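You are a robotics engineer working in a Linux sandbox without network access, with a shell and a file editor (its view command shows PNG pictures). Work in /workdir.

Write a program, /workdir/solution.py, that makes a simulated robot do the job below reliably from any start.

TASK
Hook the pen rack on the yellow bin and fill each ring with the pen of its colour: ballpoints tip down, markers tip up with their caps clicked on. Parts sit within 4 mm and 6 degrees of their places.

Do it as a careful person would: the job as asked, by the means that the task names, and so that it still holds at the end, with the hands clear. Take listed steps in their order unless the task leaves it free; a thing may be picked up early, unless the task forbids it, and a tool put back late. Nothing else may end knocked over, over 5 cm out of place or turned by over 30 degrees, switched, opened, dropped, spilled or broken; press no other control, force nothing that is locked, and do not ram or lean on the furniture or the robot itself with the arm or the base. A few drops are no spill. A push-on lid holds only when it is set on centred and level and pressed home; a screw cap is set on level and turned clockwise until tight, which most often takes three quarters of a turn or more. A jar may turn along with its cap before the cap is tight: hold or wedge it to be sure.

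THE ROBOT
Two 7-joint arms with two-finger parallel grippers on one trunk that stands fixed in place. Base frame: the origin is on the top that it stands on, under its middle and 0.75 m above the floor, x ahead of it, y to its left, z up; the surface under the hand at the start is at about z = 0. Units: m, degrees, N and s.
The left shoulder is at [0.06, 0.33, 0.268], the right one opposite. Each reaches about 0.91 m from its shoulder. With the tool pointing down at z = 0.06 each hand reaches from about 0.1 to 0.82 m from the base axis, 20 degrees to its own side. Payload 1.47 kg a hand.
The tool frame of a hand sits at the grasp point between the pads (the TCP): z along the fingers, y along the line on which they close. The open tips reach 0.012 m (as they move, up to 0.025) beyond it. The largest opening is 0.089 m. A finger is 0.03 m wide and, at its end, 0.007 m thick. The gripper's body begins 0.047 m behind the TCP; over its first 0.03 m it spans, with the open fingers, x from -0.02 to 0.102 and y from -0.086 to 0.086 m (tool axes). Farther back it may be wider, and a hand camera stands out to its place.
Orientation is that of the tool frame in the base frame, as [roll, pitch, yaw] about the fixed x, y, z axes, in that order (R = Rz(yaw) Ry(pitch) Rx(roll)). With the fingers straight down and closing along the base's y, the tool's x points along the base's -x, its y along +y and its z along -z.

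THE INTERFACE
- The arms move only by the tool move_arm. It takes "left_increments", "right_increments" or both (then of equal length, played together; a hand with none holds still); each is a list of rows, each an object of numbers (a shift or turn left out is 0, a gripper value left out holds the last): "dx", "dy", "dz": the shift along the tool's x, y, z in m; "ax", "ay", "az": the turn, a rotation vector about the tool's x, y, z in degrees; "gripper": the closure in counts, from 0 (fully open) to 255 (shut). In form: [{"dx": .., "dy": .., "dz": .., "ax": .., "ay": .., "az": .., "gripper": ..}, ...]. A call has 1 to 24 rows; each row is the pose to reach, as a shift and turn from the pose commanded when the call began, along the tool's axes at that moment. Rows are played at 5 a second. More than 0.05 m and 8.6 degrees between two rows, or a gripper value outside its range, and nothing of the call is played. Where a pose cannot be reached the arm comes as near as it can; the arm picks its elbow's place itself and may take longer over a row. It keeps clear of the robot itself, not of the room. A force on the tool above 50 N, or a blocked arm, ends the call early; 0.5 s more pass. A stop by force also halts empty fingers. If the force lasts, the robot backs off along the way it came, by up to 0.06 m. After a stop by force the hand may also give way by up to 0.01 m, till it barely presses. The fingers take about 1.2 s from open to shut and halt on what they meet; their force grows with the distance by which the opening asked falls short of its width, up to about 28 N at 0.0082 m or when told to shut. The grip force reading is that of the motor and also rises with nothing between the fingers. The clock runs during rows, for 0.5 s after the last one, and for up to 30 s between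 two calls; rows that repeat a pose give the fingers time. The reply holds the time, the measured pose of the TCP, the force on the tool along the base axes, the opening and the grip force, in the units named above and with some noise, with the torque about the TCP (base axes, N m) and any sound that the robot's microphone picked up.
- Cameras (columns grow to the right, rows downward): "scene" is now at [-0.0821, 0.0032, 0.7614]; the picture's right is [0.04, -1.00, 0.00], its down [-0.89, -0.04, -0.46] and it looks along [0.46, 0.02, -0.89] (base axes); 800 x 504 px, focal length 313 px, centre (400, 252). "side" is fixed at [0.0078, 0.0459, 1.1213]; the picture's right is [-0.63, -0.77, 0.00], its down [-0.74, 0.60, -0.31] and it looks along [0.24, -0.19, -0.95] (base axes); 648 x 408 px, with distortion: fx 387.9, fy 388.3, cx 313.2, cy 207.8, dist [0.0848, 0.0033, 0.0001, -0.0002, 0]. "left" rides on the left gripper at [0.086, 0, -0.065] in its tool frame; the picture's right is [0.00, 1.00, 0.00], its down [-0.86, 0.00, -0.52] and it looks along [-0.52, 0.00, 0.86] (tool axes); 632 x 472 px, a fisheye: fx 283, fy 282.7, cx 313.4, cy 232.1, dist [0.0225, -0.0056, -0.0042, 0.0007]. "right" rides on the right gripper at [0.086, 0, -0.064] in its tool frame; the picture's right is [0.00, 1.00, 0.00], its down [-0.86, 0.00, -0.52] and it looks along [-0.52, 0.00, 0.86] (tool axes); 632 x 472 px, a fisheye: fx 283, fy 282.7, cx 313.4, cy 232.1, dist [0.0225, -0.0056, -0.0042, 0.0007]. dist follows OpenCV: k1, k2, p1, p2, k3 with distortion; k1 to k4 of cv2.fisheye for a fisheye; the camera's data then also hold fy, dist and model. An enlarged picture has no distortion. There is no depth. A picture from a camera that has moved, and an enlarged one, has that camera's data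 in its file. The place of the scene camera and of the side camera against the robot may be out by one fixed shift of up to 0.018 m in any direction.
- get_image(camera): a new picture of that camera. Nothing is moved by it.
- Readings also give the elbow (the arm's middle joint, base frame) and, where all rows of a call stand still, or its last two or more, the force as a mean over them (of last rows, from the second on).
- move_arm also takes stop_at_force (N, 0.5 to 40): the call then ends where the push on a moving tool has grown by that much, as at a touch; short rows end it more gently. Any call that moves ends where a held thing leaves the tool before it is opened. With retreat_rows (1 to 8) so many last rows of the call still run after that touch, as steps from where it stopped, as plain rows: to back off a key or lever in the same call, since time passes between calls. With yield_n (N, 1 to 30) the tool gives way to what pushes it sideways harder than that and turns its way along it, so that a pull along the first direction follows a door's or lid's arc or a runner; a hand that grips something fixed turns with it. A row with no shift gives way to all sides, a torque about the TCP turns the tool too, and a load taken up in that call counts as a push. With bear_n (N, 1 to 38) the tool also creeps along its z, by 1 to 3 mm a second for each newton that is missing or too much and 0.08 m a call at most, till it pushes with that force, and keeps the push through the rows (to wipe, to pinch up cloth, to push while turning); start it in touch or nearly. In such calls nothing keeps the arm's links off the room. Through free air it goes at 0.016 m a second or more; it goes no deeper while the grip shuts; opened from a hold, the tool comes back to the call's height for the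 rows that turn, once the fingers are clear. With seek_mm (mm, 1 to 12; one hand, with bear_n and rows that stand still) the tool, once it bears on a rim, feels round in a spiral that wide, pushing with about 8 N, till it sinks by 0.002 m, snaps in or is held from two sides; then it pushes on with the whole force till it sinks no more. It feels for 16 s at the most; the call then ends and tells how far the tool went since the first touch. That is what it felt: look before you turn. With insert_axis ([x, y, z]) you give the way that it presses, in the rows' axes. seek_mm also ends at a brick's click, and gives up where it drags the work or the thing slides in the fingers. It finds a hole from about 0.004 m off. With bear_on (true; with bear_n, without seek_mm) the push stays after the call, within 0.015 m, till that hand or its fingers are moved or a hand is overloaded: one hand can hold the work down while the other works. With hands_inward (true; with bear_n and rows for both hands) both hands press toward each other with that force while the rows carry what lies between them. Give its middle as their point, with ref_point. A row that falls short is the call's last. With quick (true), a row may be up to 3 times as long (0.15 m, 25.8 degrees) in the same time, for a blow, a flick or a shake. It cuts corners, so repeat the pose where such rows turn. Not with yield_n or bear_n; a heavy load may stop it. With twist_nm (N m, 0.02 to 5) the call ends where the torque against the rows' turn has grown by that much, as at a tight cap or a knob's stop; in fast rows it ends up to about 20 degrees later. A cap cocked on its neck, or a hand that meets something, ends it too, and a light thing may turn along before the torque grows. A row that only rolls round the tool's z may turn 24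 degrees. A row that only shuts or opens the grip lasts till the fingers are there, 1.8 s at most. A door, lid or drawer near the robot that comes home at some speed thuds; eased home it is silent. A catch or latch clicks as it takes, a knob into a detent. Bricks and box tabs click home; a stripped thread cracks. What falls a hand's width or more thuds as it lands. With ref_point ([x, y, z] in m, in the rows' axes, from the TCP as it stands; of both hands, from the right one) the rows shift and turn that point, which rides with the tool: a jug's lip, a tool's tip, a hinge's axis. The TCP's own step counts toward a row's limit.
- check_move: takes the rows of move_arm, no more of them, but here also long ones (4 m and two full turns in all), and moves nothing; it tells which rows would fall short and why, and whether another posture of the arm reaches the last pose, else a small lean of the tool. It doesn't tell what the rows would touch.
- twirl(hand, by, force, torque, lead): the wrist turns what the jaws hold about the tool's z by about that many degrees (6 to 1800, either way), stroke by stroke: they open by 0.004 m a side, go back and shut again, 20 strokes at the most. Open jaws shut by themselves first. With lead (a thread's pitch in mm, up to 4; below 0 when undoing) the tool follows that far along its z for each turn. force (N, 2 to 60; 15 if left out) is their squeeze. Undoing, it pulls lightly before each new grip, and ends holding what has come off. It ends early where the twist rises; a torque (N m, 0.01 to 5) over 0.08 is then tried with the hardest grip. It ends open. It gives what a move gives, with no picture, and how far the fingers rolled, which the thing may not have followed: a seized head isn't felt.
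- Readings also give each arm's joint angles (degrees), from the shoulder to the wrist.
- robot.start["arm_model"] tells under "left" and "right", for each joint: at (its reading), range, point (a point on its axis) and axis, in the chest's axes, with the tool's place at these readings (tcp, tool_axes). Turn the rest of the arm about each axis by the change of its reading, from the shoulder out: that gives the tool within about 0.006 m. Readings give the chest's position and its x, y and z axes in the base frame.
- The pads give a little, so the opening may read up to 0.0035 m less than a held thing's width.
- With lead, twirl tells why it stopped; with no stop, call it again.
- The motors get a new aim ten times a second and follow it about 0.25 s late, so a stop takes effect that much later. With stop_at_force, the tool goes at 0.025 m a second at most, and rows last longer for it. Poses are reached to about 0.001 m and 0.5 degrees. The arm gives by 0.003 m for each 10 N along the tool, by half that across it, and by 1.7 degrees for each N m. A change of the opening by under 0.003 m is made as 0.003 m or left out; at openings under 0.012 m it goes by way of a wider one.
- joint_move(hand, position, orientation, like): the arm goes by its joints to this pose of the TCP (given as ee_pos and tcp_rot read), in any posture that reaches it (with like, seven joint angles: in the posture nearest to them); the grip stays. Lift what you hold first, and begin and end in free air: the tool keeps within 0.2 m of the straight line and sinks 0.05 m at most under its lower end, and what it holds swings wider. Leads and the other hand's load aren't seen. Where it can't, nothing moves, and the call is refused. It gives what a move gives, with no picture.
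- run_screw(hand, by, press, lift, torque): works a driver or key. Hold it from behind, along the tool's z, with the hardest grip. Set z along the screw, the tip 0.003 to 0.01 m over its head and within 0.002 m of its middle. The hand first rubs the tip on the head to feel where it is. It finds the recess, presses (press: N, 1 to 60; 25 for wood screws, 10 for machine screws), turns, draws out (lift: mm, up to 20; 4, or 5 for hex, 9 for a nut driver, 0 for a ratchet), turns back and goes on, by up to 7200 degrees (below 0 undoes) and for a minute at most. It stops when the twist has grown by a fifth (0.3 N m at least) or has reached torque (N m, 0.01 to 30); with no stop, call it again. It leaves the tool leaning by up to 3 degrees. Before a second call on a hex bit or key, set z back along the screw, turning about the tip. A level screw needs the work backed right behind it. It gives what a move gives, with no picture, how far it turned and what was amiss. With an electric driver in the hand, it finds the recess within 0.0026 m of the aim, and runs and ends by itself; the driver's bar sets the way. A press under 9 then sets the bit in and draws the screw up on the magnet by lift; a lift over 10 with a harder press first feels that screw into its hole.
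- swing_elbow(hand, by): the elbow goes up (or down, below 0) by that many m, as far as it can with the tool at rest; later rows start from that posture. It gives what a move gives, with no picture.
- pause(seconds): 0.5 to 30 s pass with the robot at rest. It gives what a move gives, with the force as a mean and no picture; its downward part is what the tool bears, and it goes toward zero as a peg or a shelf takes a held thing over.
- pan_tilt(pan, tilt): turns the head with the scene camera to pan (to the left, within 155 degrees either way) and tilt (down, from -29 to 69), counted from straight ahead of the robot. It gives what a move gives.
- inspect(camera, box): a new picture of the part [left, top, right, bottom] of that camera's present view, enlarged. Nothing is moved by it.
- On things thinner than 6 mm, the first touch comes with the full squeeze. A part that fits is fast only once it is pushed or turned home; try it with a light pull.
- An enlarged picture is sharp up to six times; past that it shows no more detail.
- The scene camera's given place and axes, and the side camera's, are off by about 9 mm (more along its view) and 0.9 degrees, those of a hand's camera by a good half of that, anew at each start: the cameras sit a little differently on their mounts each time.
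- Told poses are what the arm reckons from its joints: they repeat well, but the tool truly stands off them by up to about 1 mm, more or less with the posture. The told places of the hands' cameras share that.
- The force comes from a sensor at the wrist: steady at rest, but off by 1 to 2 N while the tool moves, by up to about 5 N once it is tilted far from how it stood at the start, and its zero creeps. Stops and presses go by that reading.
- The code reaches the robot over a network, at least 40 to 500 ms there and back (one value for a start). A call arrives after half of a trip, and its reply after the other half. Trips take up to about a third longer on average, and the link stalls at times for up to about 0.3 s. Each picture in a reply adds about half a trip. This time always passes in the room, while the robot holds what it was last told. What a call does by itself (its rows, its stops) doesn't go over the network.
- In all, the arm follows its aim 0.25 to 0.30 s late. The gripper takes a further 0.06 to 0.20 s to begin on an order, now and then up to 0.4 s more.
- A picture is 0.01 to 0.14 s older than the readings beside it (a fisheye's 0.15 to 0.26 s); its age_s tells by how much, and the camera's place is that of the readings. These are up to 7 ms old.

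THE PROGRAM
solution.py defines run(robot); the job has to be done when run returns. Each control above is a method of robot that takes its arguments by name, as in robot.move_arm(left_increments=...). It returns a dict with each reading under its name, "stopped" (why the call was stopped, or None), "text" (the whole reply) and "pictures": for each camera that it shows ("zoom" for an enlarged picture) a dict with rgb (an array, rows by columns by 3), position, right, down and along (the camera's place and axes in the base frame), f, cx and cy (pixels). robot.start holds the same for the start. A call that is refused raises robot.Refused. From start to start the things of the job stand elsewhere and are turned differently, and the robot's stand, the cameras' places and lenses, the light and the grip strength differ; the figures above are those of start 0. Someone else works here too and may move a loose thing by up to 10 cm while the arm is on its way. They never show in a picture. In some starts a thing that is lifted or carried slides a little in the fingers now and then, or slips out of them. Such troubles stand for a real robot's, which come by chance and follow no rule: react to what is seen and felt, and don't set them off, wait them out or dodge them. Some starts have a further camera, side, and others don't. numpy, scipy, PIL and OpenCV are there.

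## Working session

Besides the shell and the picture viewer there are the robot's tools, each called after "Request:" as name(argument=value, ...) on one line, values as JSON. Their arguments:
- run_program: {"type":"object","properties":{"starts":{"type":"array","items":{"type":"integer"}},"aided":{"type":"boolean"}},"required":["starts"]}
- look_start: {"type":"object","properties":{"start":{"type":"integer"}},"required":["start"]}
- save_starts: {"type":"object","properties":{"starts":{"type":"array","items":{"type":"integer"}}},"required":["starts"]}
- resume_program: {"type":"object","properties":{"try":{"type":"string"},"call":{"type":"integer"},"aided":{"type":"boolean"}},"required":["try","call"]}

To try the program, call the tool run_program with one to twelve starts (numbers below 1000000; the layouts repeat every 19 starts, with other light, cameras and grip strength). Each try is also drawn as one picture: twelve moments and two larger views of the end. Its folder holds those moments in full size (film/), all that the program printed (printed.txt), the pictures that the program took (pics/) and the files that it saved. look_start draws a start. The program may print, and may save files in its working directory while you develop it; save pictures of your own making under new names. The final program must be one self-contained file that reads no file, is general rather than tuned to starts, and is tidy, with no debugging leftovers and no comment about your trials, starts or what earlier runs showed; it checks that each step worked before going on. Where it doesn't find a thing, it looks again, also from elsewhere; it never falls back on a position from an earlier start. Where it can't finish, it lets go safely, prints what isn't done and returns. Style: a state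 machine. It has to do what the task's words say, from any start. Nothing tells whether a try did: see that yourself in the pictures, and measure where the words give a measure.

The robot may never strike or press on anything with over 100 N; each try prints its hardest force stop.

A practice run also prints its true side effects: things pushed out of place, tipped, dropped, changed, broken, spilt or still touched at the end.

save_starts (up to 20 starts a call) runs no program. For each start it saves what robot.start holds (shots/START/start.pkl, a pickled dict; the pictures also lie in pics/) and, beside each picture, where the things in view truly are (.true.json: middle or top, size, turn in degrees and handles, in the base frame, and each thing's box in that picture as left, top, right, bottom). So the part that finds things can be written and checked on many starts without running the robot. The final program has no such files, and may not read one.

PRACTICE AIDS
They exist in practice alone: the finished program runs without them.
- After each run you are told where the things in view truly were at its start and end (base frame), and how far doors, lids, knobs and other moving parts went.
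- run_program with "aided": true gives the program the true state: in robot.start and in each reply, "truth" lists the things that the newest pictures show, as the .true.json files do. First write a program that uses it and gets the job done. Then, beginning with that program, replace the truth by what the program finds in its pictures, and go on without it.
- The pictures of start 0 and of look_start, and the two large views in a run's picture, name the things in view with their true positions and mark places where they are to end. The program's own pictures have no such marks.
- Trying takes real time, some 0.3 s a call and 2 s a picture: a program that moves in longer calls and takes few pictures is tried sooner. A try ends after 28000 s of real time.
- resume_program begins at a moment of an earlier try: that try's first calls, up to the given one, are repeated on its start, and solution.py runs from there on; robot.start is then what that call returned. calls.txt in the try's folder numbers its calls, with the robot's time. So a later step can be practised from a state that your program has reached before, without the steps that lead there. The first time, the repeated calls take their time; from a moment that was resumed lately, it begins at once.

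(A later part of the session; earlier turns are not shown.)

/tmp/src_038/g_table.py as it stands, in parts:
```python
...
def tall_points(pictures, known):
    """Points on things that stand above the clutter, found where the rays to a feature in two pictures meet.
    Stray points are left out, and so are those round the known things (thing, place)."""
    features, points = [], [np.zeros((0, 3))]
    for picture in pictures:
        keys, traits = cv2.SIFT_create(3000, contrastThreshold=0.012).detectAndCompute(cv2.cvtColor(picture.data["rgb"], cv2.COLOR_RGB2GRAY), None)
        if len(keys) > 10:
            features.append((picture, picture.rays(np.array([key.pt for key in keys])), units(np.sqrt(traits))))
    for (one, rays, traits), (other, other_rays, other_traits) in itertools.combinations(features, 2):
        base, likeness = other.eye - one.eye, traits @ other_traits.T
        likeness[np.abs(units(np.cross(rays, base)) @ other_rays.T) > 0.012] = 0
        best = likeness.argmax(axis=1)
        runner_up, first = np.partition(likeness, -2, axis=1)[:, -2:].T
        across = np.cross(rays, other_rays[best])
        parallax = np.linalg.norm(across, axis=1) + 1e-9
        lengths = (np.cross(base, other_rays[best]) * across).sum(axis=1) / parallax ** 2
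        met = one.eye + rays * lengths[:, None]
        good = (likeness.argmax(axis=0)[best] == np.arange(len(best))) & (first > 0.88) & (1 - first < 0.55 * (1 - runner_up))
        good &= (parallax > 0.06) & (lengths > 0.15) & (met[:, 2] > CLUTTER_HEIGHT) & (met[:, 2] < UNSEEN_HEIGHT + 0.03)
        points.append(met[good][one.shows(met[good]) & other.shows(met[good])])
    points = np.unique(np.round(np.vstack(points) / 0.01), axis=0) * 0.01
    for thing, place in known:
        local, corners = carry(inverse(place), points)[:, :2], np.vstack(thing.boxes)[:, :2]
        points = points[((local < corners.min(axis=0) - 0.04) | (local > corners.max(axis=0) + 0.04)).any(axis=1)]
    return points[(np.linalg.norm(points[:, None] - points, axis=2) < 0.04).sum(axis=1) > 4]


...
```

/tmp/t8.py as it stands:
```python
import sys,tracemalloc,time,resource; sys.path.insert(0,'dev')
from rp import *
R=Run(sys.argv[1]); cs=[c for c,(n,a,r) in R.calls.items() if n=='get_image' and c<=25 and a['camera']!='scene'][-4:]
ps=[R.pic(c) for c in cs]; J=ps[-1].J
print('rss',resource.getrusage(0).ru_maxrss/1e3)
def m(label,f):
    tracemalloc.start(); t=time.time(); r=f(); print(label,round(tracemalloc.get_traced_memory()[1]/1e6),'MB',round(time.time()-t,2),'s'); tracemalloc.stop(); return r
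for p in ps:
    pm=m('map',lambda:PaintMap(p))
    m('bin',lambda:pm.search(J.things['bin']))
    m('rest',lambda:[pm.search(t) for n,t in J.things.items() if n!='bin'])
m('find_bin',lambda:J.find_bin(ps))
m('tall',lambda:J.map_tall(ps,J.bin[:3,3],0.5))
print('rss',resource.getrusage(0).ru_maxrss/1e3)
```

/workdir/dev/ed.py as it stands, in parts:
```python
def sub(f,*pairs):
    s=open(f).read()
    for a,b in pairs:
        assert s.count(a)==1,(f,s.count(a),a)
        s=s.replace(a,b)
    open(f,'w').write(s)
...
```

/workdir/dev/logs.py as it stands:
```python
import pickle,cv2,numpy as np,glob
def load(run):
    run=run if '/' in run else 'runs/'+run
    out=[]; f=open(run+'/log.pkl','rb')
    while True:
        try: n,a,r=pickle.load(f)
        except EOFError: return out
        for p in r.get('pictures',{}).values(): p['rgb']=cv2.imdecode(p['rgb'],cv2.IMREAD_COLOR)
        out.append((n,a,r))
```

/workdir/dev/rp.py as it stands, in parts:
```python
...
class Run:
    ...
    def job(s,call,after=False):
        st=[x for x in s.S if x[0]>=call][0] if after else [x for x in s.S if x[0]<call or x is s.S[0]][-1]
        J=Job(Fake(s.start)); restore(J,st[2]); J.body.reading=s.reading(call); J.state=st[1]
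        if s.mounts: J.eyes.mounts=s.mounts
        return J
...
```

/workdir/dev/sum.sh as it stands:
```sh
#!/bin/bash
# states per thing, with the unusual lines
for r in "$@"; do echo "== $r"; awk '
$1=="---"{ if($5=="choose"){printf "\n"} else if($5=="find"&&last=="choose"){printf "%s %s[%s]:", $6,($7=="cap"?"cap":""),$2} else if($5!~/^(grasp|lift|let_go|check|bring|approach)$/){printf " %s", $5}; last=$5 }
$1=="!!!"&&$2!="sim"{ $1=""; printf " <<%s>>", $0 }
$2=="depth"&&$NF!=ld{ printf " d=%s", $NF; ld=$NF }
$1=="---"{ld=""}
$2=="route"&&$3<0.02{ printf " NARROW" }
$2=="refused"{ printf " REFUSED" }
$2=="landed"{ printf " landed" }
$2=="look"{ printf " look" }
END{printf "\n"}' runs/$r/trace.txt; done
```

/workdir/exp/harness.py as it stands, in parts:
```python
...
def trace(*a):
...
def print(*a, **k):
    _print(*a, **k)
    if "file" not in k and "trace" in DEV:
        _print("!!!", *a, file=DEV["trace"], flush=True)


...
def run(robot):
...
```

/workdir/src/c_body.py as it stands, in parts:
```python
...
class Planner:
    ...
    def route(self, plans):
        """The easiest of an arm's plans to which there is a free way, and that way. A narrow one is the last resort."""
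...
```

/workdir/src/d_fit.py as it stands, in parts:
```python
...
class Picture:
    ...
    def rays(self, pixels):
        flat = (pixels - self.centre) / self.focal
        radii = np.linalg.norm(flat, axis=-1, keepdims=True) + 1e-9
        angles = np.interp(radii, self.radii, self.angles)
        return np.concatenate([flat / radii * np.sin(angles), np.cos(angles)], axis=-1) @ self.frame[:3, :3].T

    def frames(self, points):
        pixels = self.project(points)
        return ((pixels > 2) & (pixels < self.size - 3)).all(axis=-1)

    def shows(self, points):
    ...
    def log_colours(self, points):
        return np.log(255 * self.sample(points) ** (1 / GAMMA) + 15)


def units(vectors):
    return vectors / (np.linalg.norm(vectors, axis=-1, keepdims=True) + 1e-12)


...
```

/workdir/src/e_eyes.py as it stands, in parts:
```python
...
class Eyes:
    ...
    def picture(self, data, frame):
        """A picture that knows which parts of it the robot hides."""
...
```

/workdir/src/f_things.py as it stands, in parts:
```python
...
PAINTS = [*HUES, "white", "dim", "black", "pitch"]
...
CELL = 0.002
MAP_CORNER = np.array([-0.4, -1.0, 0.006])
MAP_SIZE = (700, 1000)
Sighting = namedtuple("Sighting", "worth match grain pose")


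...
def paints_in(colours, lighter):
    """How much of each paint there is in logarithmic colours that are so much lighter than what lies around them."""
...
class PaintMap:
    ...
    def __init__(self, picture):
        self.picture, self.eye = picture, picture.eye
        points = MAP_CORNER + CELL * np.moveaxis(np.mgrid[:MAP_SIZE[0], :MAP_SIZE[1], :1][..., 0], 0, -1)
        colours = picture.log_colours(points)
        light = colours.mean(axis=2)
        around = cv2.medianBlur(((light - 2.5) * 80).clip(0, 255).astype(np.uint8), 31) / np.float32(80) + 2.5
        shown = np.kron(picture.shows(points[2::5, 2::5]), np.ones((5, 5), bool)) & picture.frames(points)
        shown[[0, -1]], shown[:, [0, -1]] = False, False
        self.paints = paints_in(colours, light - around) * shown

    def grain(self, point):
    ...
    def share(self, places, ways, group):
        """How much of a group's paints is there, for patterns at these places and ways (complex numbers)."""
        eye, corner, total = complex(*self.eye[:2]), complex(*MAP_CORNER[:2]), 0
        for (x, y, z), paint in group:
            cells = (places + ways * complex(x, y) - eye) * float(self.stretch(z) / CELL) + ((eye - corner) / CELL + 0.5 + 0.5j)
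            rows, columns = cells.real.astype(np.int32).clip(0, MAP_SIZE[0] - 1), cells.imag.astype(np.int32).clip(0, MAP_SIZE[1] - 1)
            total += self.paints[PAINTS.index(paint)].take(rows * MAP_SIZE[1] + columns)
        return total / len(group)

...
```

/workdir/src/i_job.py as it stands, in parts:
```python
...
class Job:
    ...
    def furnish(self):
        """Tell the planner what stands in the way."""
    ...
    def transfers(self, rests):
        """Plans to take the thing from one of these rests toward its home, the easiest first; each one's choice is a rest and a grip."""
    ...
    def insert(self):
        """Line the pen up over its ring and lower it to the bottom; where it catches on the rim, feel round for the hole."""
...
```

```bash
cd /workdir; python3 - <<'E'
import sys; sys.path.insert(0,'dev')
from ed import *
sub('src/f_things.py',('''        points = MAP_CORNER + CELL * np.moveaxis(np.mgrid[:MAP_SIZE[0], :MAP_SIZE[1], :1][..., 0], 0, -1)
        colours = picture.log_colours(points)
        light = colours.mean(axis=2)
        around = cv2.medianBlur(((light - 2.5) * 80).clip(0, 255).astype(np.uint8), 31) / np.float32(80) + 2.5
        shown = np.kron(picture.shows(points[2::5, 2::5]), np.ones((5, 5), bool)) & picture.frames(points)
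        shown[[0, -1]], shown[:, [0, -1]] = False, False
        self.paints = paints_in(colours, light - around) * shown
''','''        strips = [np.s_[row:row + 50] for row in range(0, MAP_SIZE[0], 50)]
        colours = np.vstack([picture.log_colours(MAP_POINTS[strip]) for strip in strips])
        light = colours.mean(axis=2)
        lighter = light - 2.5 - cv2.medianBlur(((light - 2.5) * 80).clip(0, 255).astype(np.uint8), 31) / np.float32(80)
        self.paints = np.zeros((len(PAINTS), *MAP_SIZE), np.float16)
        for strip in strips:
            shown = np.kron(picture.shows(MAP_POINTS[strip][2::5, 2::5]), np.ones((5, 5), bool)) & picture.frames(MAP_POINTS[strip])
            self.paints[:, strip] = paints_in(colours[strip], lighter[strip]) * shown
        self.paints[:, [0, -1]], self.paints[:, :, [0, -1]] = 0, 0
'''),
('MAP_SIZE = (700, 1000)\n','MAP_SIZE = (700, 1000)\nMAP_POINTS = (MAP_CORNER + CELL * np.moveaxis(np.mgrid[:MAP_SIZE[0], :MAP_SIZE[1], :1][..., 0], 0, -1)).astype(np.float32)\n'),
('complex(*MAP_CORNER[:2]), 0\n','complex(*MAP_CORNER[:2]), np.zeros(len(places), np.float32)\n'))
sub('src/g_table.py',('picture.rays(np.array([key.pt for key in keys])), units','picture.rays(np.array([key.pt for key in keys])).astype(np.float32), units'),
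('units(np.cross(rays, base)) @ other_rays.T','units(np.cross(rays, base)).astype(np.float32) @ other_rays.T'))
E
timeout 300 python3 /tmp/t8.py 038_start300; cat > /tmp/t10.py <<'E'
import sys,cProfile,pstats,tracemalloc; sys.path.insert(0,'dev')
from rp import *
R=Run('038_start305'); c=[s[0] for s in R.S if s[1]=='approach']
def f():
    for k in c[1:8:2]:
        J=R.job(k+1); J.rest=J.sighting.pose; J.furnish(); t=J.transfers([J.rest]); J.planner.route([p for p in t if p.hand==t[0].hand])
tracemalloc.start(); f(); print(tracemalloc.get_traced_memory()[1]/1e6); tracemalloc.stop()
cProfile.run('f()','/tmp/prof'); pstats.Stats('/tmp/prof').sort_stats('tottime').print_stats(6)
E
timeout 300 python3 /tmp/t10.py | tail -16 | cut -c1-150
```

```text
rss 132.596
map 36 MB 0.29 s
bin 28 MB 0.3 s
rest 28 MB 0.4 s
map 36 MB 0.25 s
bin 28 MB 0.25 s
rest 28 MB 0.4 s
map 36 MB 0.28 s
bin 28 MB 0.27 s
rest 28 MB 0.43 s
map 36 MB 0.27 s
bin 28 MB 0.2 s
rest 28 MB 0.39 s
find_bin 44 MB 5.01 s
tall 76 MB 0.94 s
rss 292.344
Thu Dec 24 08:49:29 2026    /tmp/prof

         1397756 function calls (1393717 primitive calls) in 8.042 seconds

   Ordered by: internal time
   List reduced from 356 to 6 due to restriction <6>

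   ncalls  tottime  percall  cumtime  percall filename:lineno(function)
    38200    1.657    0.000    1.657    0.000 {method 'reduce' of 'numpy.ufunc' objects}
      413    1.343    0.003    3.281    0.008 <string>:359(room_clearance)
    10538    0.970    0.000    0.970    0.000 {built-in method numpy._core._multiarray_umath.c_einsum}
     1855    0.619    0.000    0.813    0.000 <string>:334(least_gap)
      135    0.535    0.004    2.720    0.020 <string>:198(solve)
     3512    0.487    0.000    0.776    0.000 <string>:163(links)
```

```bash
cd /workdir; python3 dev/build.py; cat > dev/end.py <<'E'
"""end.py RUN...: time, memory and the printed lines"""
import sys,os
for r in sys.argv[1:]:
    r=os.path.basename(r.rstrip('/')); L=[l for l in open(f'runs/{r}/trace.txt') if l.startswith('---')]
    print(r,' '.join(L[-1].split()[1:4]),'|',' | '.join(l.strip() for l in open(f'runs/{r}/printed.txt') if not l.startswith('sim'))[:300])
E
```

```text
(no output)
```

Request:
run_program(starts=[312,313,314,315,316,317,318,319,320,321,322,323], aided=false)

```text
start 312: the program ran to its end; ended at 727 s after 488 calls; force stops 0; side effects: none; picture: runs/039_start312/film.png
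truly, at the start (base frame, m): pen rack middle [0.45, 0.544, 0.038], turned -97.0 degrees; permanent marker middle [0.239, 0.505, 0.009], turned 26.0 degrees; chart marker middle [0.203, 0.175, 0.008], turned 175.0 degrees; chart marker middle [0.277, 0.101, 0.008], turned 129.0 degrees; chart marker middle [0.133, 0.635, 0.009], turned -113.0 degrees; ballpoint pen middle [0.277, 0.667, 0.005], turned 164.0 degrees; ballpoint pen middle [0.191, 0.301, 0.005], turned 165.0 degrees; ballpoint pen middle [0.404, 0.672, 0.005], turned -112.0 degrees; ballpoint pen middle [0.267, 0.337, 0.005], turned 5.0 degrees; marker cap middle [0.311, 0.152, 0.021], turned -150.0 degrees; marker cap middle [0.4, 0.12, 0.021], turned -176.0 degrees; mains module middle [0.41, 0.02, 0.023], turned -90.0 degrees; jack carrier middle [0.33, 0.02, 0.023], turned -90.0 degrees; jack carrier middle [0.41, -0.05, 0.023], turned -90.0 degrees; fuse module middle [0.33, -0.05, 0.023], turned -90.0 degrees; blank module middle [0.25, 0.02, 0.023], turned -90.0 degrees
truly, at the end (base frame, m): pen rack middle [0.416, 0.384, 0.106], turned -90.0 degrees; permanent marker middle [0.363, 0.404, 0.14], turned 31.0 degrees; chart marker middle [0.397, 0.403, 0.14], turned 105.0 degrees; chart marker middle [0.433, 0.404, 0.14], turned 90.0 degrees; chart marker middle [0.469, 0.404, 0.14], turned -74.0 degrees; ballpoint pen middle [0.366, 0.345, 0.137], turned 106.0 degrees; ballpoint pen middle [0.401, 0.346, 0.137], turned 91.0 degrees; ballpoint pen middle [0.434, 0.341, 0.137], turned 90.0 degrees; ballpoint pen middle [0.471, 0.345, 0.137], turned 87.0 degrees; marker cap middle [0.398, 0.403, 0.194], turned 68.0 degrees; marker cap middle [0.433, 0.404, 0.194], turned -134.0 degrees
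truly, parts that move: blue pen button slides from 0 (shut) to 5 (open) mm: -0 at the start, -0 to -0 on the way, -0 at the end; white pen button slides from 0 (shut) to 5 (open) mm: -0 at the start, -0 to -0 on the way, -0 at the end; cable box lid turns from 0 (shut) to 105 (open) degrees: -0 at the start, -0 to -0 on the way, -0 at the end; clear pen button slides from 0 (shut) to 5 (open) mm: -0 at the start, -0 to -0 on the way, -0 at the end; red pen button slides from 0 (shut) to 5 (open) mm: -0 at the start, -0 to -0 on the way, -0 at the end
rack: it is not in the fingers
The rack is on the bin and all pens are in it.
sim 727 s, real 955 s, calls 488

start 313: the program ran to its end; ended at 786 s after 492 calls; force stops 0; side effects: none; picture: runs/039_start313/film.png
truly, at the start (base frame, m): pen rack middle [0.435, 0.176, 0.038], turned -91.0 degrees; permanent marker middle [0.239, 0.145, 0.009], turned 10.0 degrees; chart marker middle [0.206, -0.205, 0.008], turned 179.0 degrees; chart marker middle [0.249, -0.256, 0.008], turned -179.0 degrees; chart marker middle [0.18, 0.34, 0.009], turned -100.0 degrees; ballpoint pen middle [0.282, 0.244, 0.005], turned -178.0 degrees; ballpoint pen middle [0.178, -0.006, 0.005], turned 165.0 degrees; ballpoint pen middle [0.494, 0.332, 0.005], turned -96.0 degrees; ballpoint pen middle [0.261, -0.089, 0.005], turned 10.0 degrees; marker cap middle [0.5, 0.026, 0.021], turned 41.0 degrees; marker cap middle [0.41, -0.241, 0.021], turned -41.0 degrees; parts bin middle [0.381, -0.036, 0.055], turned -89.0 degrees; mains module middle [0.41, -0.33, 0.023], turned -90.0 degrees; cable box lid middle [0.506, -0.05, -0.001], turned to -0.0 degrees (shut 0.0, open 105.0); clear pen button middle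 [0.275, -0.158, 0.005], slid to -0.0 (shut 0.0, open 0.005); jack carrier middle [0.33, -0.33, 0.023], turned -90.0 degrees
truly, at the end (base frame, m): pen rack middle [0.417, 0.033, 0.106], turned -90.0 degrees; permanent marker middle [0.364, 0.053, 0.14], turned -151.0 degrees; chart marker middle [0.399, 0.053, 0.14], turned -121.0 degrees; chart marker middle [0.434, 0.053, 0.14], turned -90.0 degrees; chart marker middle [0.47, 0.053, 0.14], turned -89.0 degrees; ballpoint pen middle [0.366, -0.005, 0.137], turned 121.0 degrees; ballpoint pen middle [0.402, -0.005, 0.137], turned 102.0 degrees; ballpoint pen middle [0.437, -0.006, 0.137], turned 105.0 degrees; ballpoint pen middle [0.47, -0.005, 0.137], turned 117.0 degrees; marker cap middle [0.399, 0.053, 0.194], turned 82.0 degrees; marker cap middle [0.434, 0.053, 0.194], turned -25.0 degrees
truly, parts that move: cable box lid turns from 0 (shut) to 105 (open) degrees: -0 at the start, -0 to -0 on the way, -0 at the end; clear pen button slides from 0 (shut) to 5 (open) mm: -0 at the start, -0 to -0 on the way, -0 at the end; white pen button slides from 0 (shut) to 5 (open) mm: -0 at the start, -0 to -0 on the way, -0 at the end; red pen button slides from 0 (shut) to 5 (open) mm: -0 at the start, -0 to -0 on the way, -0 at the end; blue pen button slides from 0 (shut) to 5 (open) mm: -0 at the start, -0 to -0 on the way, -0 at the end
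The rack is on the bin and all pens are in it.
sim 786 s, real 1017 s, calls 492

start 314: the program ran to its end; ended at 693 s after 450 calls; force stops 0; side effects: none; picture: runs/039_start314/film.png
truly, at the start (base frame, m): pen rack middle [0.384, 0.102, 0.038], turned 105.0 degrees; permanent marker middle [0.184, 0.052, 0.009], turned 19.0 degrees; chart marker middle [0.218, -0.295, 0.008], turned -173.0 degrees; chart marker middle [0.211, -0.345, 0.008], turned 177.0 degrees; chart marker middle [0.068, 0.194, 0.009], turned -132.0 degrees; ballpoint pen middle [0.228, 0.202, 0.005], turned 168.0 degrees; ballpoint pen middle [0.14, -0.194, 0.005], turned 168.0 degrees; ballpoint pen middle [0.358, 0.25, 0.005], turned -64.0 degrees; ballpoint pen middle [0.21, -0.131, 0.005], turned 12.0 degrees; marker cap middle [0.43, -0.324, 0.021], turned -180.0 degrees; marker cap middle [0.337, -0.286, 0.021], turned 93.0 degrees; jack carrier middle [0.36, -0.5, 0.023], turned -90.0 degrees; video module middle [0.36, -0.57, 0.023], turned -90.0 degrees; mains module middle [0.36, -0.43, 0.023], turned -90.0 degrees; fuse module middle [0.28, -0.5, 0.023], turned -90.0 degrees; mains module middle [0.28, -0.57, 0.023], turned -90.0 degrees
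truly, at the end (base frame, m): pen rack middle [0.329, -0.067, 0.106], turned -89.0 degrees; permanent marker middle [0.276, -0.047, 0.14], turned -30.0 degrees; chart marker middle [0.311, -0.047, 0.14], turned -119.0 degrees; chart marker middle [0.346, -0.047, 0.14], turned 92.0 degrees; chart marker middle [0.382, -0.046, 0.14], turned 110.0 degrees; ballpoint pen middle [0.28, -0.106, 0.137], turned 105.0 degrees; ballpoint pen middle [0.316, -0.106, 0.137], turned 106.0 degrees; ballpoint pen middle [0.349, -0.109, 0.137], turned 89.0 degrees; ballpoint pen middle [0.381, -0.105, 0.137], turned -147.0 degrees; marker cap middle [0.311, -0.047, 0.194], turned -134.0 degrees; marker cap middle [0.346, -0.047, 0.194], turned 131.0 degrees
truly, parts that move: clear pen button slides from 0 (shut) to 5 (open) mm: -0 at the start, -0 to -0 on the way, -0 at the end; white pen button slides from 0 (shut) to 5 (open) mm: -0 at the start, -0 to -0 on the way, -0 at the end; cable box lid turns from 0 (shut) to 105 (open) degrees: -0 at the start, -0 to -0 on the way, -0 at the end; blue pen button slides from 0 (shut) to 5 (open) mm: -0 at the start, -0 to -0 on the way, -0 at the end; red pen button slides from 0 (shut) to 5 (open) mm: -0 at the start, -0 to -0 on the way, -0 at the end
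rack: it is not in the fingers
The rack is on the bin and all pens are in it.
sim 693 s, real 919 s, calls 450

start 315: the program ran to its end; ended at 681 s after 431 calls; force stops 0; side effects: none; picture: runs/039_start315/film.png
truly, at the start (base frame, m): pen rack middle [0.493, 0.159, 0.038], turned -77.0 degrees; permanent marker middle [0.235, 0.093, 0.009], turned 25.0 degrees; chart marker middle [0.213, -0.235, 0.008], turned -174.0 degrees; chart marker middle [0.225, -0.295, 0.008], turned -106.0 degrees; chart marker middle [0.157, 0.24, 0.009], turned -120.0 degrees; ballpoint pen middle [0.281, 0.273, 0.005], turned 150.0 degrees; ballpoint pen middle [0.193, -0.057, 0.005], turned -172.0 degrees; ballpoint pen middle [0.423, 0.265, 0.005], turned -94.0 degrees; ballpoint pen middle [0.265, -0.08, 0.005], turned 5.0 degrees; marker cap middle [0.45, -0.293, 0.021], turned -55.0 degrees; marker cap middle [0.509, -0.076, 0.021], turned 99.0 degrees; parts bin middle [0.381, -0.086, 0.055], turned -89.0 degrees; mains module middle [0.41, -0.38, 0.023], turned -90.0 degrees; cable box lid middle [0.506, -0.1, -0.001], turned to -0.0 degrees (shut 0.0, open 105.0); clear pen button middle [0.272, -0.15, 0.005], slid to -0.0 (shut 0.0, open 0.005); jack carrier middle [0.33, -0.38, 0.023], turned -90.0 degrees
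truly, at the end (base frame, m): pen rack middle [0.383, -0.018, 0.106], turned -89.0 degrees; permanent marker middle [0.331, 0.002, 0.14], turned 56.0 degrees; chart marker middle [0.366, 0.001, 0.14], turned 105.0 degrees; chart marker middle [0.4, 0.002, 0.14], turned 93.0 degrees; chart marker middle [0.435, 0.003, 0.14], turned 91.0 degrees; ballpoint pen middle [0.333, -0.057, 0.137], turned 103.0 degrees; ballpoint pen middle [0.365, -0.057, 0.137], turned 105.0 degrees; ballpoint pen middle [0.401, -0.059, 0.137], turned 90.0 degrees; ballpoint pen middle [0.437, -0.054, 0.137], turned 165.0 degrees; marker cap middle [0.366, 0.001, 0.194], turned -8.0 degrees; marker cap middle [0.4, 0.002, 0.194], turned 117.0 degrees
truly, parts that move: cable box lid turns from 0 (shut) to 105 (open) degrees: -0 at the start, -0 to -0 on the way, -0 at the end; clear pen button slides from 0 (shut) to 5 (open) mm: -0 at the start, -0 to -0 on the way, -0 at the end; white pen button slides from 0 (shut) to 5 (open) mm: -0 at the start, -0 to -0 on the way, -0 at the end; blue pen button slides from 0 (shut) to 5 (open) mm: -0 at the start, -0 to -0 on the way, -0 at the end; red pen button slides from 0 (shut) to 5 (open) mm: -0 at the start, -0 to -0 on the way, -0 at the end
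rack: the right hand stopped 56 mm and 0 degrees short
The rack is on the bin and all pens are in it.
sim 681 s, real 948 s, calls 431

start 316: the program ran to its end; ended at 711 s after 446 calls; force stops 0; side effects: none; picture: runs/039_start316/film.png
truly, at the start (base frame, m): pen rack middle [0.491, 0.034, 0.038], turned -101.0 degrees; permanent marker middle [0.237, 0.013, 0.009], turned 18.0 degrees; chart marker middle [0.266, -0.341, 0.008], turned -170.0 degrees; chart marker middle [0.236, -0.403, 0.008], turned 105.0 degrees; chart marker middle [0.152, 0.158, 0.009], turned -100.0 degrees; ballpoint pen middle [0.283, 0.179, 0.005], turned 162.0 degrees; ballpoint pen middle [0.18, -0.144, 0.005], turned 171.0 degrees; ballpoint pen middle [0.474, 0.206, 0.005], turned -72.0 degrees; ballpoint pen middle [0.246, -0.172, 0.005], turned 6.0 degrees; marker cap middle [0.347, -0.402, 0.021], turned 49.0 degrees; marker cap middle [0.504, -0.181, 0.021], turned 176.0 degrees; parts bin middle [0.381, -0.186, 0.055], turned -89.0 degrees; clear pen button middle [0.254, -0.242, 0.005], slid to -0.0 (shut 0.0, open 0.005); jack carrier middle [0.33, -0.48, 0.023], turned -90.0 degrees; mains module middle [0.41, -0.48, 0.023], turned -90.0 degrees; blank module middle [0.25, -0.48, 0.023], turned -90.0 degrees
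truly, at the end (base frame, m): pen rack middle [0.38, -0.118, 0.106], turned -90.0 degrees; permanent marker middle [0.327, -0.098, 0.14], turned -31.0 degrees; chart marker middle [0.362, -0.098, 0.14], turned 104.0 degrees; chart marker middle [0.397, -0.099, 0.14], turned 90.0 degrees; chart marker middle [0.433, -0.098, 0.14], turned -75.0 degrees; ballpoint pen middle [0.331, -0.16, 0.137], turned 105.0 degrees; ballpoint pen middle [0.364, -0.155, 0.137], turned 105.0 degrees; ballpoint pen middle [0.401, -0.159, 0.137], turned 88.0 degrees; ballpoint pen middle [0.433, -0.157, 0.137], turned 103.0 degrees; marker cap middle [0.362, -0.098, 0.194], turned 139.0 degrees; marker cap middle [0.397, -0.099, 0.194], turned 176.0 degrees
truly, parts that move: clear pen button slides from 0 (shut) to 5 (open) mm: -0 at the start, -0 to -0 on the way, -0 at the end; white pen button slides from 0 (shut) to 5 (open) mm: -0 at the start, -0 to -0 on the way, -0 at the end; cable box lid turns from 0 (shut) to 105 (open) degrees: -0 at the start, -0 to -0 on the way, -0 at the end; blue pen button slides from 0 (shut) to 5 (open) mm: -0 at the start, -0 to -0 on the way, -0 at the end; red pen button slides from 0 (shut) to 5 (open) mm: -0 at the start, -0 to -0 on the way, -0 at the end
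The rack is on the bin and all pens are in it.
sim 711 s, real 934 s, calls 446

start 317: the program ran to its end; ended at 663 s after 440 calls; force stops 0; side effects: none; picture: runs/039_start317/film.png
truly, at the start (base frame, m): pen rack middle [0.477, 0.154, 0.038], turned 85.0 degrees; permanent marker middle [0.243, 0.081, 0.009], turned 9.0 degrees; chart marker middle [0.249, -0.25, 0.008], turned -175.0 degrees; chart marker middle [0.237, -0.298, 0.008], turned 177.0 degrees; chart marker middle [0.207, 0.245, 0.009], turned -91.0 degrees; ballpoint pen middle [0.294, 0.304, 0.005], turned 171.0 degrees; ballpoint pen middle [0.182, -0.094, 0.005], turned 165.0 degrees; ballpoint pen middle [0.476, 0.275, 0.005], turned -89.0 degrees; ballpoint pen middle [0.26, -0.135, 0.005], turned 16.0 degrees; marker cap middle [0.386, -0.271, 0.021], turned 83.0 degrees; marker cap middle [0.461, -0.298, 0.021], turned -136.0 degrees; parts bin middle [0.381, -0.086, 0.055], turned -89.0 degrees; mains module middle [0.41, -0.38, 0.023], turned -90.0 degrees; jack carrier middle [0.33, -0.38, 0.023], turned -90.0 degrees; clear pen button middle [0.28, -0.203, 0.005], slid to -0.0 (shut 0.0, open 0.005); blank module middle [0.25, -0.38, 0.023], turned -90.0 degrees
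truly, at the end (base frame, m): pen rack middle [0.379, -0.017, 0.106], turned -89.0 degrees; permanent marker middle [0.326, 0.003, 0.14], turned 61.0 degrees; chart marker middle [0.361, 0.004, 0.14], turned 106.0 degrees; chart marker middle [0.396, 0.005, 0.14], turned 89.0 degrees; chart marker middle [0.432, 0.004, 0.14], turned 117.0 degrees; ballpoint pen middle [0.328, -0.061, 0.137], turned -30.0 degrees; ballpoint pen middle [0.365, -0.059, 0.137], turned 107.0 degrees; ballpoint pen middle [0.401, -0.058, 0.137], turned 106.0 degrees; ballpoint pen middle [0.435, -0.056, 0.137], turned 76.0 degrees; marker cap middle [0.361, 0.004, 0.194], turned 127.0 degrees; marker cap middle [0.396, 0.004, 0.194], turned -49.0 degrees
truly, parts that move: clear pen button slides from 0 (shut) to 5 (open) mm: -0 at the start, -0 to -0 on the way, -0 at the end; blue pen button slides from 0 (shut) to 5 (open) mm: -0 at the start, -0 to -0 on the way, -0 at the end; white pen button slides from 0 (shut) to 5 (open) mm: -0 at the start, -0 to -0 on the way, -0 at the end; cable box lid turns from 0 (shut) to 105 (open) degrees: -0 at the start, -0 to -0 on the way, -0 at the end; red pen button slides from 0 (shut) to 5 (open) mm: -0 at the start, -0 to -0 on the way, -0 at the end
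The rack is on the bin and all pens are in it.
sim 663 s, real 880 s, calls 440

start 318: the program ran to its end; ended at 816 s after 509 calls; force stops 0; side effects: none; picture: runs/039_start318/film.png
truly, at the start (base frame, m): pen rack middle [0.472, 0.146, 0.038], turned -115.0 degrees; permanent marker middle [0.235, 0.088, 0.009], turned 20.0 degrees; chart marker middle [0.259, -0.248, 0.008], turned 175.0 degrees; chart marker middle [0.237, -0.302, 0.008], turned 118.0 degrees; chart marker middle [0.155, 0.226, 0.009], turned -73.0 degrees; ballpoint pen middle [0.268, 0.254, 0.005], turned 132.0 degrees; ballpoint pen middle [0.18, -0.097, 0.005], turned -152.0 degrees; ballpoint pen middle [0.473, 0.271, 0.005], turned -81.0 degrees; ballpoint pen middle [0.249, -0.116, 0.005], turned 3.0 degrees; marker cap middle [0.508, -0.264, 0.021], turned -60.0 degrees; marker cap middle [0.509, -0.149, 0.021], turned 65.0 degrees; parts bin middle [0.381, -0.086, 0.055], turned -89.0 degrees; clear pen button middle [0.253, -0.186, 0.005], slid to -0.0 (shut 0.0, open 0.005); jack carrier middle [0.33, -0.38, 0.023], turned -90.0 degrees; blank module middle [0.25, -0.38, 0.023], turned -90.0 degrees; mains module middle [0.41, -0.38, 0.023], turned -90.0 degrees
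truly, at the end (base frame, m): pen rack middle [0.38, -0.015, 0.106], turned -89.0 degrees; permanent marker middle [0.327, 0.004, 0.14], turned -32.0 degrees; chart marker middle [0.362, 0.005, 0.14], turned -119.0 degrees; chart marker middle [0.396, 0.005, 0.14], turned 90.0 degrees; chart marker middle [0.432, 0.006, 0.14], turned -87.0 degrees; ballpoint pen middle [0.33, -0.058, 0.137], turned 104.0 degrees; ballpoint pen middle [0.362, -0.057, 0.137], turned 106.0 degrees; ballpoint pen middle [0.397, -0.055, 0.137], turned 108.0 degrees; ballpoint pen middle [0.436, -0.054, 0.137], turned 92.0 degrees; marker cap middle [0.362, 0.005, 0.194], turned 15.0 degrees; marker cap middle [0.396, 0.005, 0.194], turned 64.0 degrees
truly, parts that move: clear pen button slides from 0 (shut) to 5 (open) mm: -0 at the start, -0 to -0 on the way, -0 at the end; white pen button slides from 0 (shut) to 5 (open) mm: -0 at the start, -0 to -0 on the way, -0 at the end; blue pen button slides from 0 (shut) to 5 (open) mm: -0 at the start, -0 to -0 on the way, -0 at the end; cable box lid turns from 0 (shut) to 105 (open) degrees: -0 at the start, -0 to -0 on the way, -0 at the end; red pen button slides from 0 (shut) to 5 (open) mm: -0 at the start, -0 to -0 on the way, -0 at the end
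orange cap: the fingers came down on something
orange cap: the fingers came down on something
The rack is on the bin and all pens are in it.
sim 816 s, real 1090 s, calls 509

start 319: the program ran to its end; ended at 719 s after 439 calls; force stops 0; side effects: none; picture: runs/039_start319/film.png
truly, at the start (base frame, m): pen rack middle [0.491, 0.009, 0.038], turned -89.0 degrees; permanent marker middle [0.231, 0.013, 0.009], turned 20.0 degrees; chart marker middle [0.214, -0.316, 0.008], turned -176.0 degrees; chart marker middle [0.271, -0.387, 0.008], turned -122.0 degrees; chart marker middle [0.139, 0.145, 0.009], turned -74.0 degrees; ballpoint pen middle [0.28, 0.161, 0.005], turned 157.0 degrees; ballpoint pen middle [0.195, -0.216, 0.005], turned -158.0 degrees; ballpoint pen middle [0.485, 0.183, 0.005], turned -76.0 degrees; ballpoint pen middle [0.256, -0.152, 0.005], turned 1.0 degrees; marker cap middle [0.382, -0.335, 0.021], turned -61.0 degrees; marker cap middle [0.497, -0.134, 0.021], turned 114.0 degrees; parts bin middle [0.381, -0.186, 0.055], turned -89.0 degrees; marker cap middle [0.25, -0.038, 0.01], turned 20.0 degrees; clear pen button middle [0.258, -0.222, 0.005], slid to -0.0 (shut 0.0, open 0.005); jack carrier middle [0.33, -0.48, 0.023], turned -90.0 degrees; red pen button middle [0.307, 0.226, 0.005], slid to -0.0 (shut 0.0, open 0.005)
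truly, at the end (base frame, m): pen rack middle [0.38, -0.117, 0.106], turned -90.0 degrees; permanent marker middle [0.327, -0.097, 0.14], turned -29.0 degrees; chart marker middle [0.362, -0.097, 0.14], turned -116.0 degrees; chart marker middle [0.397, -0.097, 0.14], turned 90.0 degrees; chart marker middle [0.432, -0.096, 0.14], turned -90.0 degrees; ballpoint pen middle [0.329, -0.154, 0.137], turned 121.0 degrees; ballpoint pen middle [0.364, -0.159, 0.137], turned 91.0 degrees; ballpoint pen middle [0.4, -0.159, 0.137], turned 93.0 degrees; ballpoint pen middle [0.435, -0.159, 0.137], turned 102.0 degrees; marker cap middle [0.362, -0.097, 0.194], turned -7.0 degrees; marker cap middle [0.397, -0.097, 0.194], turned 119.0 degrees
truly, parts that move: clear pen button slides from 0 (shut) to 5 (open) mm: -0 at the start, -0 to -0 on the way, -0 at the end; red pen button slides from 0 (shut) to 5 (open) mm: -0 at the start, -0 to -0 on the way, -0 at the end; white pen button slides from 0 (shut) to 5 (open) mm: -0 at the start, -0 to -0 on the way, -0 at the end; cable box lid turns from 0 (shut) to 105 (open) degrees: -0 at the start, -0 to -0 on the way, -0 at the end; blue pen button slides from 0 (shut) to 5 (open) mm: -0 at the start, -0 to -0 on the way, -0 at the end
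The rack is on the bin and all pens are in it.
sim 719 s, real 961 s, calls 439

start 320: the program ran to its end; ended at 783 s after 423 calls; force stops 0; side effects: none; picture: runs/039_start320/film.png
truly, at the start (base frame, m): pen rack middle [0.427, 0.049, 0.038], turned -112.0 degrees; permanent marker middle [0.245, 0.01, 0.009], turned 19.0 degrees; chart marker middle [0.209, -0.327, 0.008], turned 170.0 degrees; chart marker middle [0.193, -0.4, 0.008], turned -101.0 degrees; chart marker middle [0.126, 0.171, 0.009], turned -70.0 degrees; ballpoint pen middle [0.269, 0.175, 0.005], turned 158.0 degrees; ballpoint pen middle [0.178, -0.193, 0.005], turned 179.0 degrees; ballpoint pen middle [0.41, 0.194, 0.005], turned -99.0 degrees; ballpoint pen middle [0.247, -0.222, 0.005], turned -9.0 degrees; marker cap middle [0.457, -0.388, 0.021], turned 50.0 degrees; marker cap middle [0.33, -0.331, 0.021], turned 177.0 degrees; jack carrier middle [0.41, -0.55, 0.023], turned -90.0 degrees; fuse module middle [0.33, -0.55, 0.023], turned -90.0 degrees; mains module middle [0.41, -0.48, 0.023], turned -90.0 degrees; jack carrier middle [0.33, -0.48, 0.023], turned -90.0 degrees; video module middle [0.41, -0.62, 0.023], turned -90.0 degrees
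truly, at the end (base frame, m): pen rack middle [0.381, -0.117, 0.106], turned -89.0 degrees; permanent marker middle [0.329, -0.098, 0.14], turned -23.0 degrees; chart marker middle [0.363, -0.098, 0.14], turned 106.0 degrees; chart marker middle [0.398, -0.097, 0.14], turned 91.0 degrees; chart marker middle [0.434, -0.096, 0.14], turned -89.0 degrees; ballpoint pen middle [0.329, -0.157, 0.137], turned 121.0 degrees; ballpoint pen middle [0.366, -0.155, 0.137], turned 107.0 degrees; ballpoint pen middle [0.403, -0.156, 0.137], turned 90.0 degrees; ballpoint pen middle [0.434, -0.154, 0.137], turned 147.0 degrees; marker cap middle [0.363, -0.098, 0.194], turned 97.0 degrees; marker cap middle [0.398, -0.097, 0.194], turned 84.0 degrees
truly, parts that move: clear pen button slides from 0 (shut) to 5 (open) mm: -0 at the start, -0 to -0 on the way, -0 at the end; white pen button slides from 0 (shut) to 5 (open) mm: -0 at the start, -0 to -0 on the way, -0 at the end; cable box lid turns from 0 (shut) to 105 (open) degrees: -0 at the start, -0 to -0 on the way, -0 at the end; blue pen button slides from 0 (shut) to 5 (open) mm: -0 at the start, -0 to -0 on the way, -0 at the end; red pen button slides from 0 (shut) to 5 (open) mm: -0 at the start, -0 to -0 on the way, -0 at the end
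The rack is on the bin and all pens are in it.
sim 783 s, real 1003 s, calls 423

start 321: the program ran to its end; ended at 754 s after 488 calls; force stops 0; side effects: none; picture: runs/039_start321/film.png
truly, at the start (base frame, m): pen rack middle [0.449, -0.038, 0.038], turned 145.0 degrees; permanent marker middle [0.314, -0.257, 0.009], turned 60.0 degrees; chart marker middle [0.512, -0.519, 0.008], turned -124.0 degrees; chart marker middle [0.585, -0.558, 0.008], turned -137.0 degrees; chart marker middle [0.121, -0.232, 0.009], turned -45.0 degrees; ballpoint pen middle [0.226, -0.097, 0.005], turned -134.0 degrees; ballpoint pen middle [0.402, -0.422, 0.005], turned -129.0 degrees; ballpoint pen middle [0.315, -0.025, 0.005], turned -36.0 degrees; ballpoint pen middle [0.452, -0.382, 0.005], turned 43.0 degrees; marker cap middle [0.731, -0.387, 0.021], turned 139.0 degrees; marker cap middle [0.71, -0.347, 0.021], turned 90.0 degrees; white pen button middle [0.347, -0.379, 0.005], slid to -0.0 (shut 0.0, open 0.005); pen bin leaflet middle [0.735, 0.047, 0.133], turned -58.0 degrees; blue pen button middle [0.275, -0.082, 0.005], slid to -0.0 (shut 0.0, open 0.005); parts bin middle [0.542, -0.286, 0.055], turned -44.0 degrees; marker cap middle [0.361, -0.284, 0.01], turned 60.0 degrees
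truly, at the end (base frame, m): pen rack middle [0.493, -0.239, 0.106], turned -44.0 degrees; permanent marker middle [0.442, -0.263, 0.14], turned 147.0 degrees; chart marker middle [0.466, -0.238, 0.14], turned -76.0 degrees; chart marker middle [0.491, -0.213, 0.14], turned -45.0 degrees; chart marker middle [0.515, -0.187, 0.14], turned -29.0 degrees; ballpoint pen middle [0.488, -0.307, 0.137], turned 90.0 degrees; ballpoint pen middle [0.513, -0.277, 0.137], turned 106.0 degrees; ballpoint pen middle [0.389, -0.423, 0.005], turned 49.0 degrees; ballpoint pen middle [0.56, -0.228, 0.137], turned 131.0 degrees; marker cap middle [0.466, -0.238, 0.194], turned 106.0 degrees; marker cap middle [0.491, -0.213, 0.194], turned 41.0 degrees; highlighter cap middle [-0.098, 0.624, 0.009], turned 50.0 degrees; highlighter middle [-0.128, 0.578, 0.009], turned 50.0 degrees; pen pot middle [0.035, 0.502, 0.049], turned -45.0 degrees
truly, parts that move: white pen button slides from 0 (shut) to 5 (open) mm: -0 at the start, -0 to -0 on the way, -0 at the end; blue pen button slides from 0 (shut) to 5 (open) mm: -0 at the start, -0 to -0 on the way, -0 at the end; cable box lid turns from 0 (shut) to 105 (open) degrees: -0 at the start, -0 to -0 on the way, -0 at the end; red pen button slides from 0 (shut) to 5 (open) mm: -0 at the start, -0 to -0 on the way, -0 at the end; clear pen button slides from 0 (shut) to 5 (open) mm: -0 at the start, -0 to -0 on the way, -0 at the end
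blue: the right hand stopped 14 mm and 0 degrees short
blue: the right hand stopped 17 mm and 0 degrees short
blue: the right hand stopped 17 mm and 0 degrees short
blue: the right hand stopped 17 mm and 0 degrees short
blue: the right hand stopped 18 mm and 0 degrees short
blue: the right hand stopped 18 mm and 0 degrees short
blue: the right hand stopped 17 mm and 0 degrees short
Not done: blue.
sim 754 s, real 998 s, calls 488

start 322: the program ran to its end; ended at 680 s after 460 calls; force stops 0; side effects: none; picture: runs/039_start322/film.png
truly, at the start (base frame, m): pen rack middle [0.413, 0.136, 0.038], turned -99.0 degrees; permanent marker middle [0.252, 0.098, 0.009], turned 14.0 degrees; chart marker middle [0.177, -0.209, 0.008], turned -173.0 degrees; chart marker middle [0.233, -0.292, 0.008], turned 167.0 degrees; chart marker middle [0.131, 0.203, 0.009], turned -65.0 degrees; ballpoint pen middle [0.271, 0.278, 0.005], turned 167.0 degrees; ballpoint pen middle [0.196, -0.095, 0.005], turned 169.0 degrees; ballpoint pen middle [0.428, 0.298, 0.005], turned -90.0 degrees; ballpoint pen middle [0.257, -0.088, 0.005], turned 8.0 degrees; marker cap middle [0.374, -0.238, 0.021], turned 73.0 degrees; marker cap middle [0.424, -0.289, 0.021], turned -11.0 degrees; parts bin middle [0.381, -0.086, 0.055], turned -89.0 degrees; marker cap middle [0.266, 0.045, 0.01], turned 14.0 degrees; jack carrier middle [0.33, -0.38, 0.023], turned -90.0 degrees; mains module middle [0.41, -0.38, 0.023], turned -90.0 degrees; blank module middle [0.25, -0.38, 0.023], turned -90.0 degrees
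truly, at the end (base frame, m): pen rack middle [0.378, -0.018, 0.106], turned -89.0 degrees; permanent marker middle [0.325, 0.001, 0.14], turned 175.0 degrees; chart marker middle [0.36, 0.002, 0.14], turned -119.0 degrees; chart marker middle [0.395, 0.003, 0.14], turned -78.0 degrees; chart marker middle [0.43, 0.002, 0.14], turned 92.0 degrees; ballpoint pen middle [0.327, -0.057, 0.137], turned 107.0 degrees; ballpoint pen middle [0.363, -0.055, 0.137], turned 106.0 degrees; ballpoint pen middle [0.399, -0.056, 0.137], turned 106.0 degrees; ballpoint pen middle [0.434, -0.058, 0.137], turned 103.0 degrees; marker cap middle [0.36, 0.002, 0.194], turned 146.0 degrees; marker cap middle [0.395, 0.003, 0.194], turned 84.0 degrees
truly, parts that move: white pen button slides from 0 (shut) to 5 (open) mm: -0 at the start, -0 to -0 on the way, -0 at the end; cable box lid turns from 0 (shut) to 105 (open) degrees: -0 at the start, -0 to -0 on the way, -0 at the end; blue pen button slides from 0 (shut) to 5 (open) mm: -0 at the start, -0 to -0 on the way, -0 at the end; red pen button slides from 0 (shut) to 5 (open) mm: -0 at the start, -0 to -0 on the way, -0 at the end; clear pen button slides from 0 (shut) to 5 (open) mm: -0 at the start, -0 to -0 on the way, -0 at the end
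The rack is on the bin and all pens are in it.
sim 680 s, real 955 s, calls 460

start 323: the program ran to its end; ended at 842 s after 483 calls; force stops 0; side effects: none; picture: runs/039_start323/film.png
truly, at the start (base frame, m): pen rack middle [0.449, 0.111, 0.038], turned 84.0 degrees; permanent marker middle [0.185, 0.036, 0.009], turned 26.0 degrees; chart marker middle [0.152, -0.252, 0.008], turned 171.0 degrees; chart marker middle [0.224, -0.33, 0.008], turned -180.0 degrees; chart marker middle [0.107, 0.198, 0.009], turned -60.0 degrees; ballpoint pen middle [0.241, 0.26, 0.005], turned 179.0 degrees; ballpoint pen middle [0.141, -0.138, 0.005], turned -170.0 degrees; ballpoint pen middle [0.425, 0.26, 0.005], turned -78.0 degrees; ballpoint pen middle [0.212, -0.132, 0.005], turned -7.0 degrees; marker cap middle [0.376, -0.292, 0.021], turned 84.0 degrees; marker cap middle [0.404, -0.363, 0.021], turned -79.0 degrees; parts bin middle [0.331, -0.136, 0.055], turned -89.0 degrees; marker cap middle [0.209, -0.013, 0.01], turned 26.0 degrees; mains module middle [0.36, -0.43, 0.023], turned -90.0 degrees; jack carrier middle [0.28, -0.43, 0.023], turned -90.0 degrees; blue pen button middle [0.356, 0.245, 0.005], slid to -0.0 (shut 0.0, open 0.005)
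truly, at the end (base frame, m): pen rack middle [0.327, -0.068, 0.106], turned -89.0 degrees; permanent marker middle [0.274, -0.049, 0.14], turned -150.0 degrees; chart marker middle [0.309, -0.048, 0.14], turned 105.0 degrees; chart marker middle [0.343, -0.048, 0.14], turned 90.0 degrees; chart marker middle [0.379, -0.048, 0.14], turned 105.0 degrees; ballpoint pen middle [0.275, -0.11, 0.137], turned 121.0 degrees; ballpoint pen middle [0.313, -0.108, 0.137], turned 106.0 degrees; ballpoint pen middle [0.348, -0.11, 0.137], turned 106.0 degrees; ballpoint pen middle [0.382, -0.106, 0.137], turned 147.0 degrees; marker cap middle [0.309, -0.049, 0.194], turned 144.0 degrees; marker cap middle [0.343, -0.048, 0.194], turned -2.0 degrees
truly, parts that move: blue pen button slides from 0 (shut) to 5 (open) mm: -0 at the start, -0 to -0 on the way, -0 at the end; cable box lid turns from 0 (shut) to 105 (open) degrees: -0 at the start, -0 to -0 on the way, -0 at the end; red pen button slides from 0 (shut) to 5 (open) mm: -0 at the start, -0 to -0 on the way, -0 at the end; clear pen button slides from 0 (shut) to 5 (open) mm: -0 at the start, -0 to -0 on the way, -0 at the end; white pen button slides from 0 (shut) to 5 (open) mm: -0 at the start, -0 to -0 on the way, -0 at the end
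The rack is on the bin and all pens are in it.
sim 842 s, real 1051 s, calls 483
```

```bash
cd /workdir; python3 dev/end.py runs/039_* | cut -c1-70; dev/sum.sh 039_start321 039_start318 039_start312 039_start315; for d in runs/039_*; do awk '$1=="---"{th=$6; first=1} $2=="depth"&&first{first=0; print th, ($NF<0.03?($NF<0.005?"rim":"catch"):"ok")}' $d/trace.txt; done | sort | uniq -c | tr '\n' ' '; grep -c "it sank" runs/039_*/trace.txt | cut -d: -f2 | tr '\n' ' '
```

```text
039_start312 488 t=727 real=955,64,225M | rack: it is not in the finge
039_start313 492 t=786 real=1017,77,225M | The rack is on the bin and 
039_start314 450 t=693 real=919,61,222M | rack: it is not in the finge
039_start315 431 t=681 real=948,64,233M | rack: the right hand stopped
039_start316 446 t=711 real=934,64,209M | The rack is on the bin and a
039_start317 440 t=663 real=880,63,225M | The rack is on the bin and a
039_start318 509 t=816 real=1090,80,225M | orange cap: the fingers cam
039_start319 439 t=719 real=961,71,209M | The rack is on the bin and a
039_start320 423 t=783 real=1003,56,234M | The rack is on the bin and 
039_start321 488 t=754 real=998,70,221M | blue: the right hand stopped
039_start322 460 t=680 real=955,65,227M | The rack is on the bin and a
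039_start323 483 t=842 real=1051,76,219M | The rack is on the bin and 
== 039_start321
 survey sweep look
rack [28]: examine hook
black [54]: examine insert d=0.0428
teal [83]: examine set_down find examine insert d=0.0419
orange [139]: examine insert d=0.0421
purple [179]: examine find examine insert d=0.0426
orange cap[218]: examine press
purple cap[248]: examine press
red [277]: examine insert d=0.0418
white [309]: examine REFUSED insert d=0.0416
blue [350]: examine insert << blue: the right hand stopped 14 mm and 0 degrees short>> recover insert << blue: the right hand stopped 17 mm and 0 degrees short>> recover insert << blue: the right hand stopped 17 mm and 0 degrees short>> recover insert << blue: the right hand stopped 17 mm and 0 degrees short>> recover insert << blue: the right hand stopped 18 mm and 0 degrees short>> recover insert << blue: the right hand stopped 18 mm and 0 degrees short>> recover insert << blue: the right hand stopped 17 mm and 0 degrees short>> recover set_down give_up
clear [432]: examine find examine drag find examine insert d=0.0415
 finish report << Not done: blue.>>
== 039_start318
 survey sweep look
rack [29]: examine hook
black [54]: examine insert d=0.0420
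teal [93]: examine insert d=0.0420
orange [128]: examine insert d=0.0426
purple [163]: examine insert insert d=0.0423
orange cap[206]: scout find examine << orange cap: the fingers came down on something>> recover find examine << orange cap: the fingers came down on something>> recover find examine find examine find examine find look find examine press
purple cap[292]: examine find examine press
red [327]: examine insert d=0.0406
white [360]: examine insert d=0.0405
blue [400]: examine insert d=0.0407
clear [434]: examine drag find examine REFUSED insert d=0.0158 d=0.0404
 finish report << The rack is on the bin and all pens are in it.>>
== 039_start312
 survey sweep look
rack [28]: examine << rack: it is not in the fingers>> recover find look find examine hook
black [67]: examine find examine set_down REFUSED find examine insert d=0.0417
teal [128]: look find examine insert d=0.0418
orange [166]: examine insert d=0.0422
purple [197]: examine insert d=0.0426
orange cap[227]: examine REFUSED press
purple cap[263]: examine press
red [292]: examine insert d=0.0156 d=0.0401
white [325]: put_off
blue [325]: examine insert d=0.0405
clear [358]: put_off
white [358]: examine set_down find examine insert d=0.0205 d=0.0405
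clear [415]: peer nudge find examine insert d=0.0399
 finish report << The rack is on the bin and all pens are in it.>>
== 039_start315
 survey sweep look
rack [30]: examine << rack: the right hand stopped 56 mm and 0 degrees short>> recover find look find examine hook
black [70]: examine insert d=-0.0008 d=0.0413
teal [101]: examine insert d=0.0416
orange [134]: examine insert d=0.0417
purple [165]: look find examine insert d=0.0417
orange cap[198]: examine press
purple cap[227]: examine press
red [256]: examine insert d=0.0407
white [290]: examine insert d=0.0405
blue [325]: examine insert d=0.0208 d=0.0412
clear [361]: examine drag find examine insert d=0.0405
 finish report << The rack is on the bin and all pens are in it.>>
      7 black ok       5 black rim       4 blue catch       7 blue ok       1 clear catch      11 clear ok      12 orange ok      12 purple ok       3 red catch       9 red ok      12 teal ok       3 white catch       9 white ok 0 1 1 1 1 1 0 1 0 0 1 0 
```

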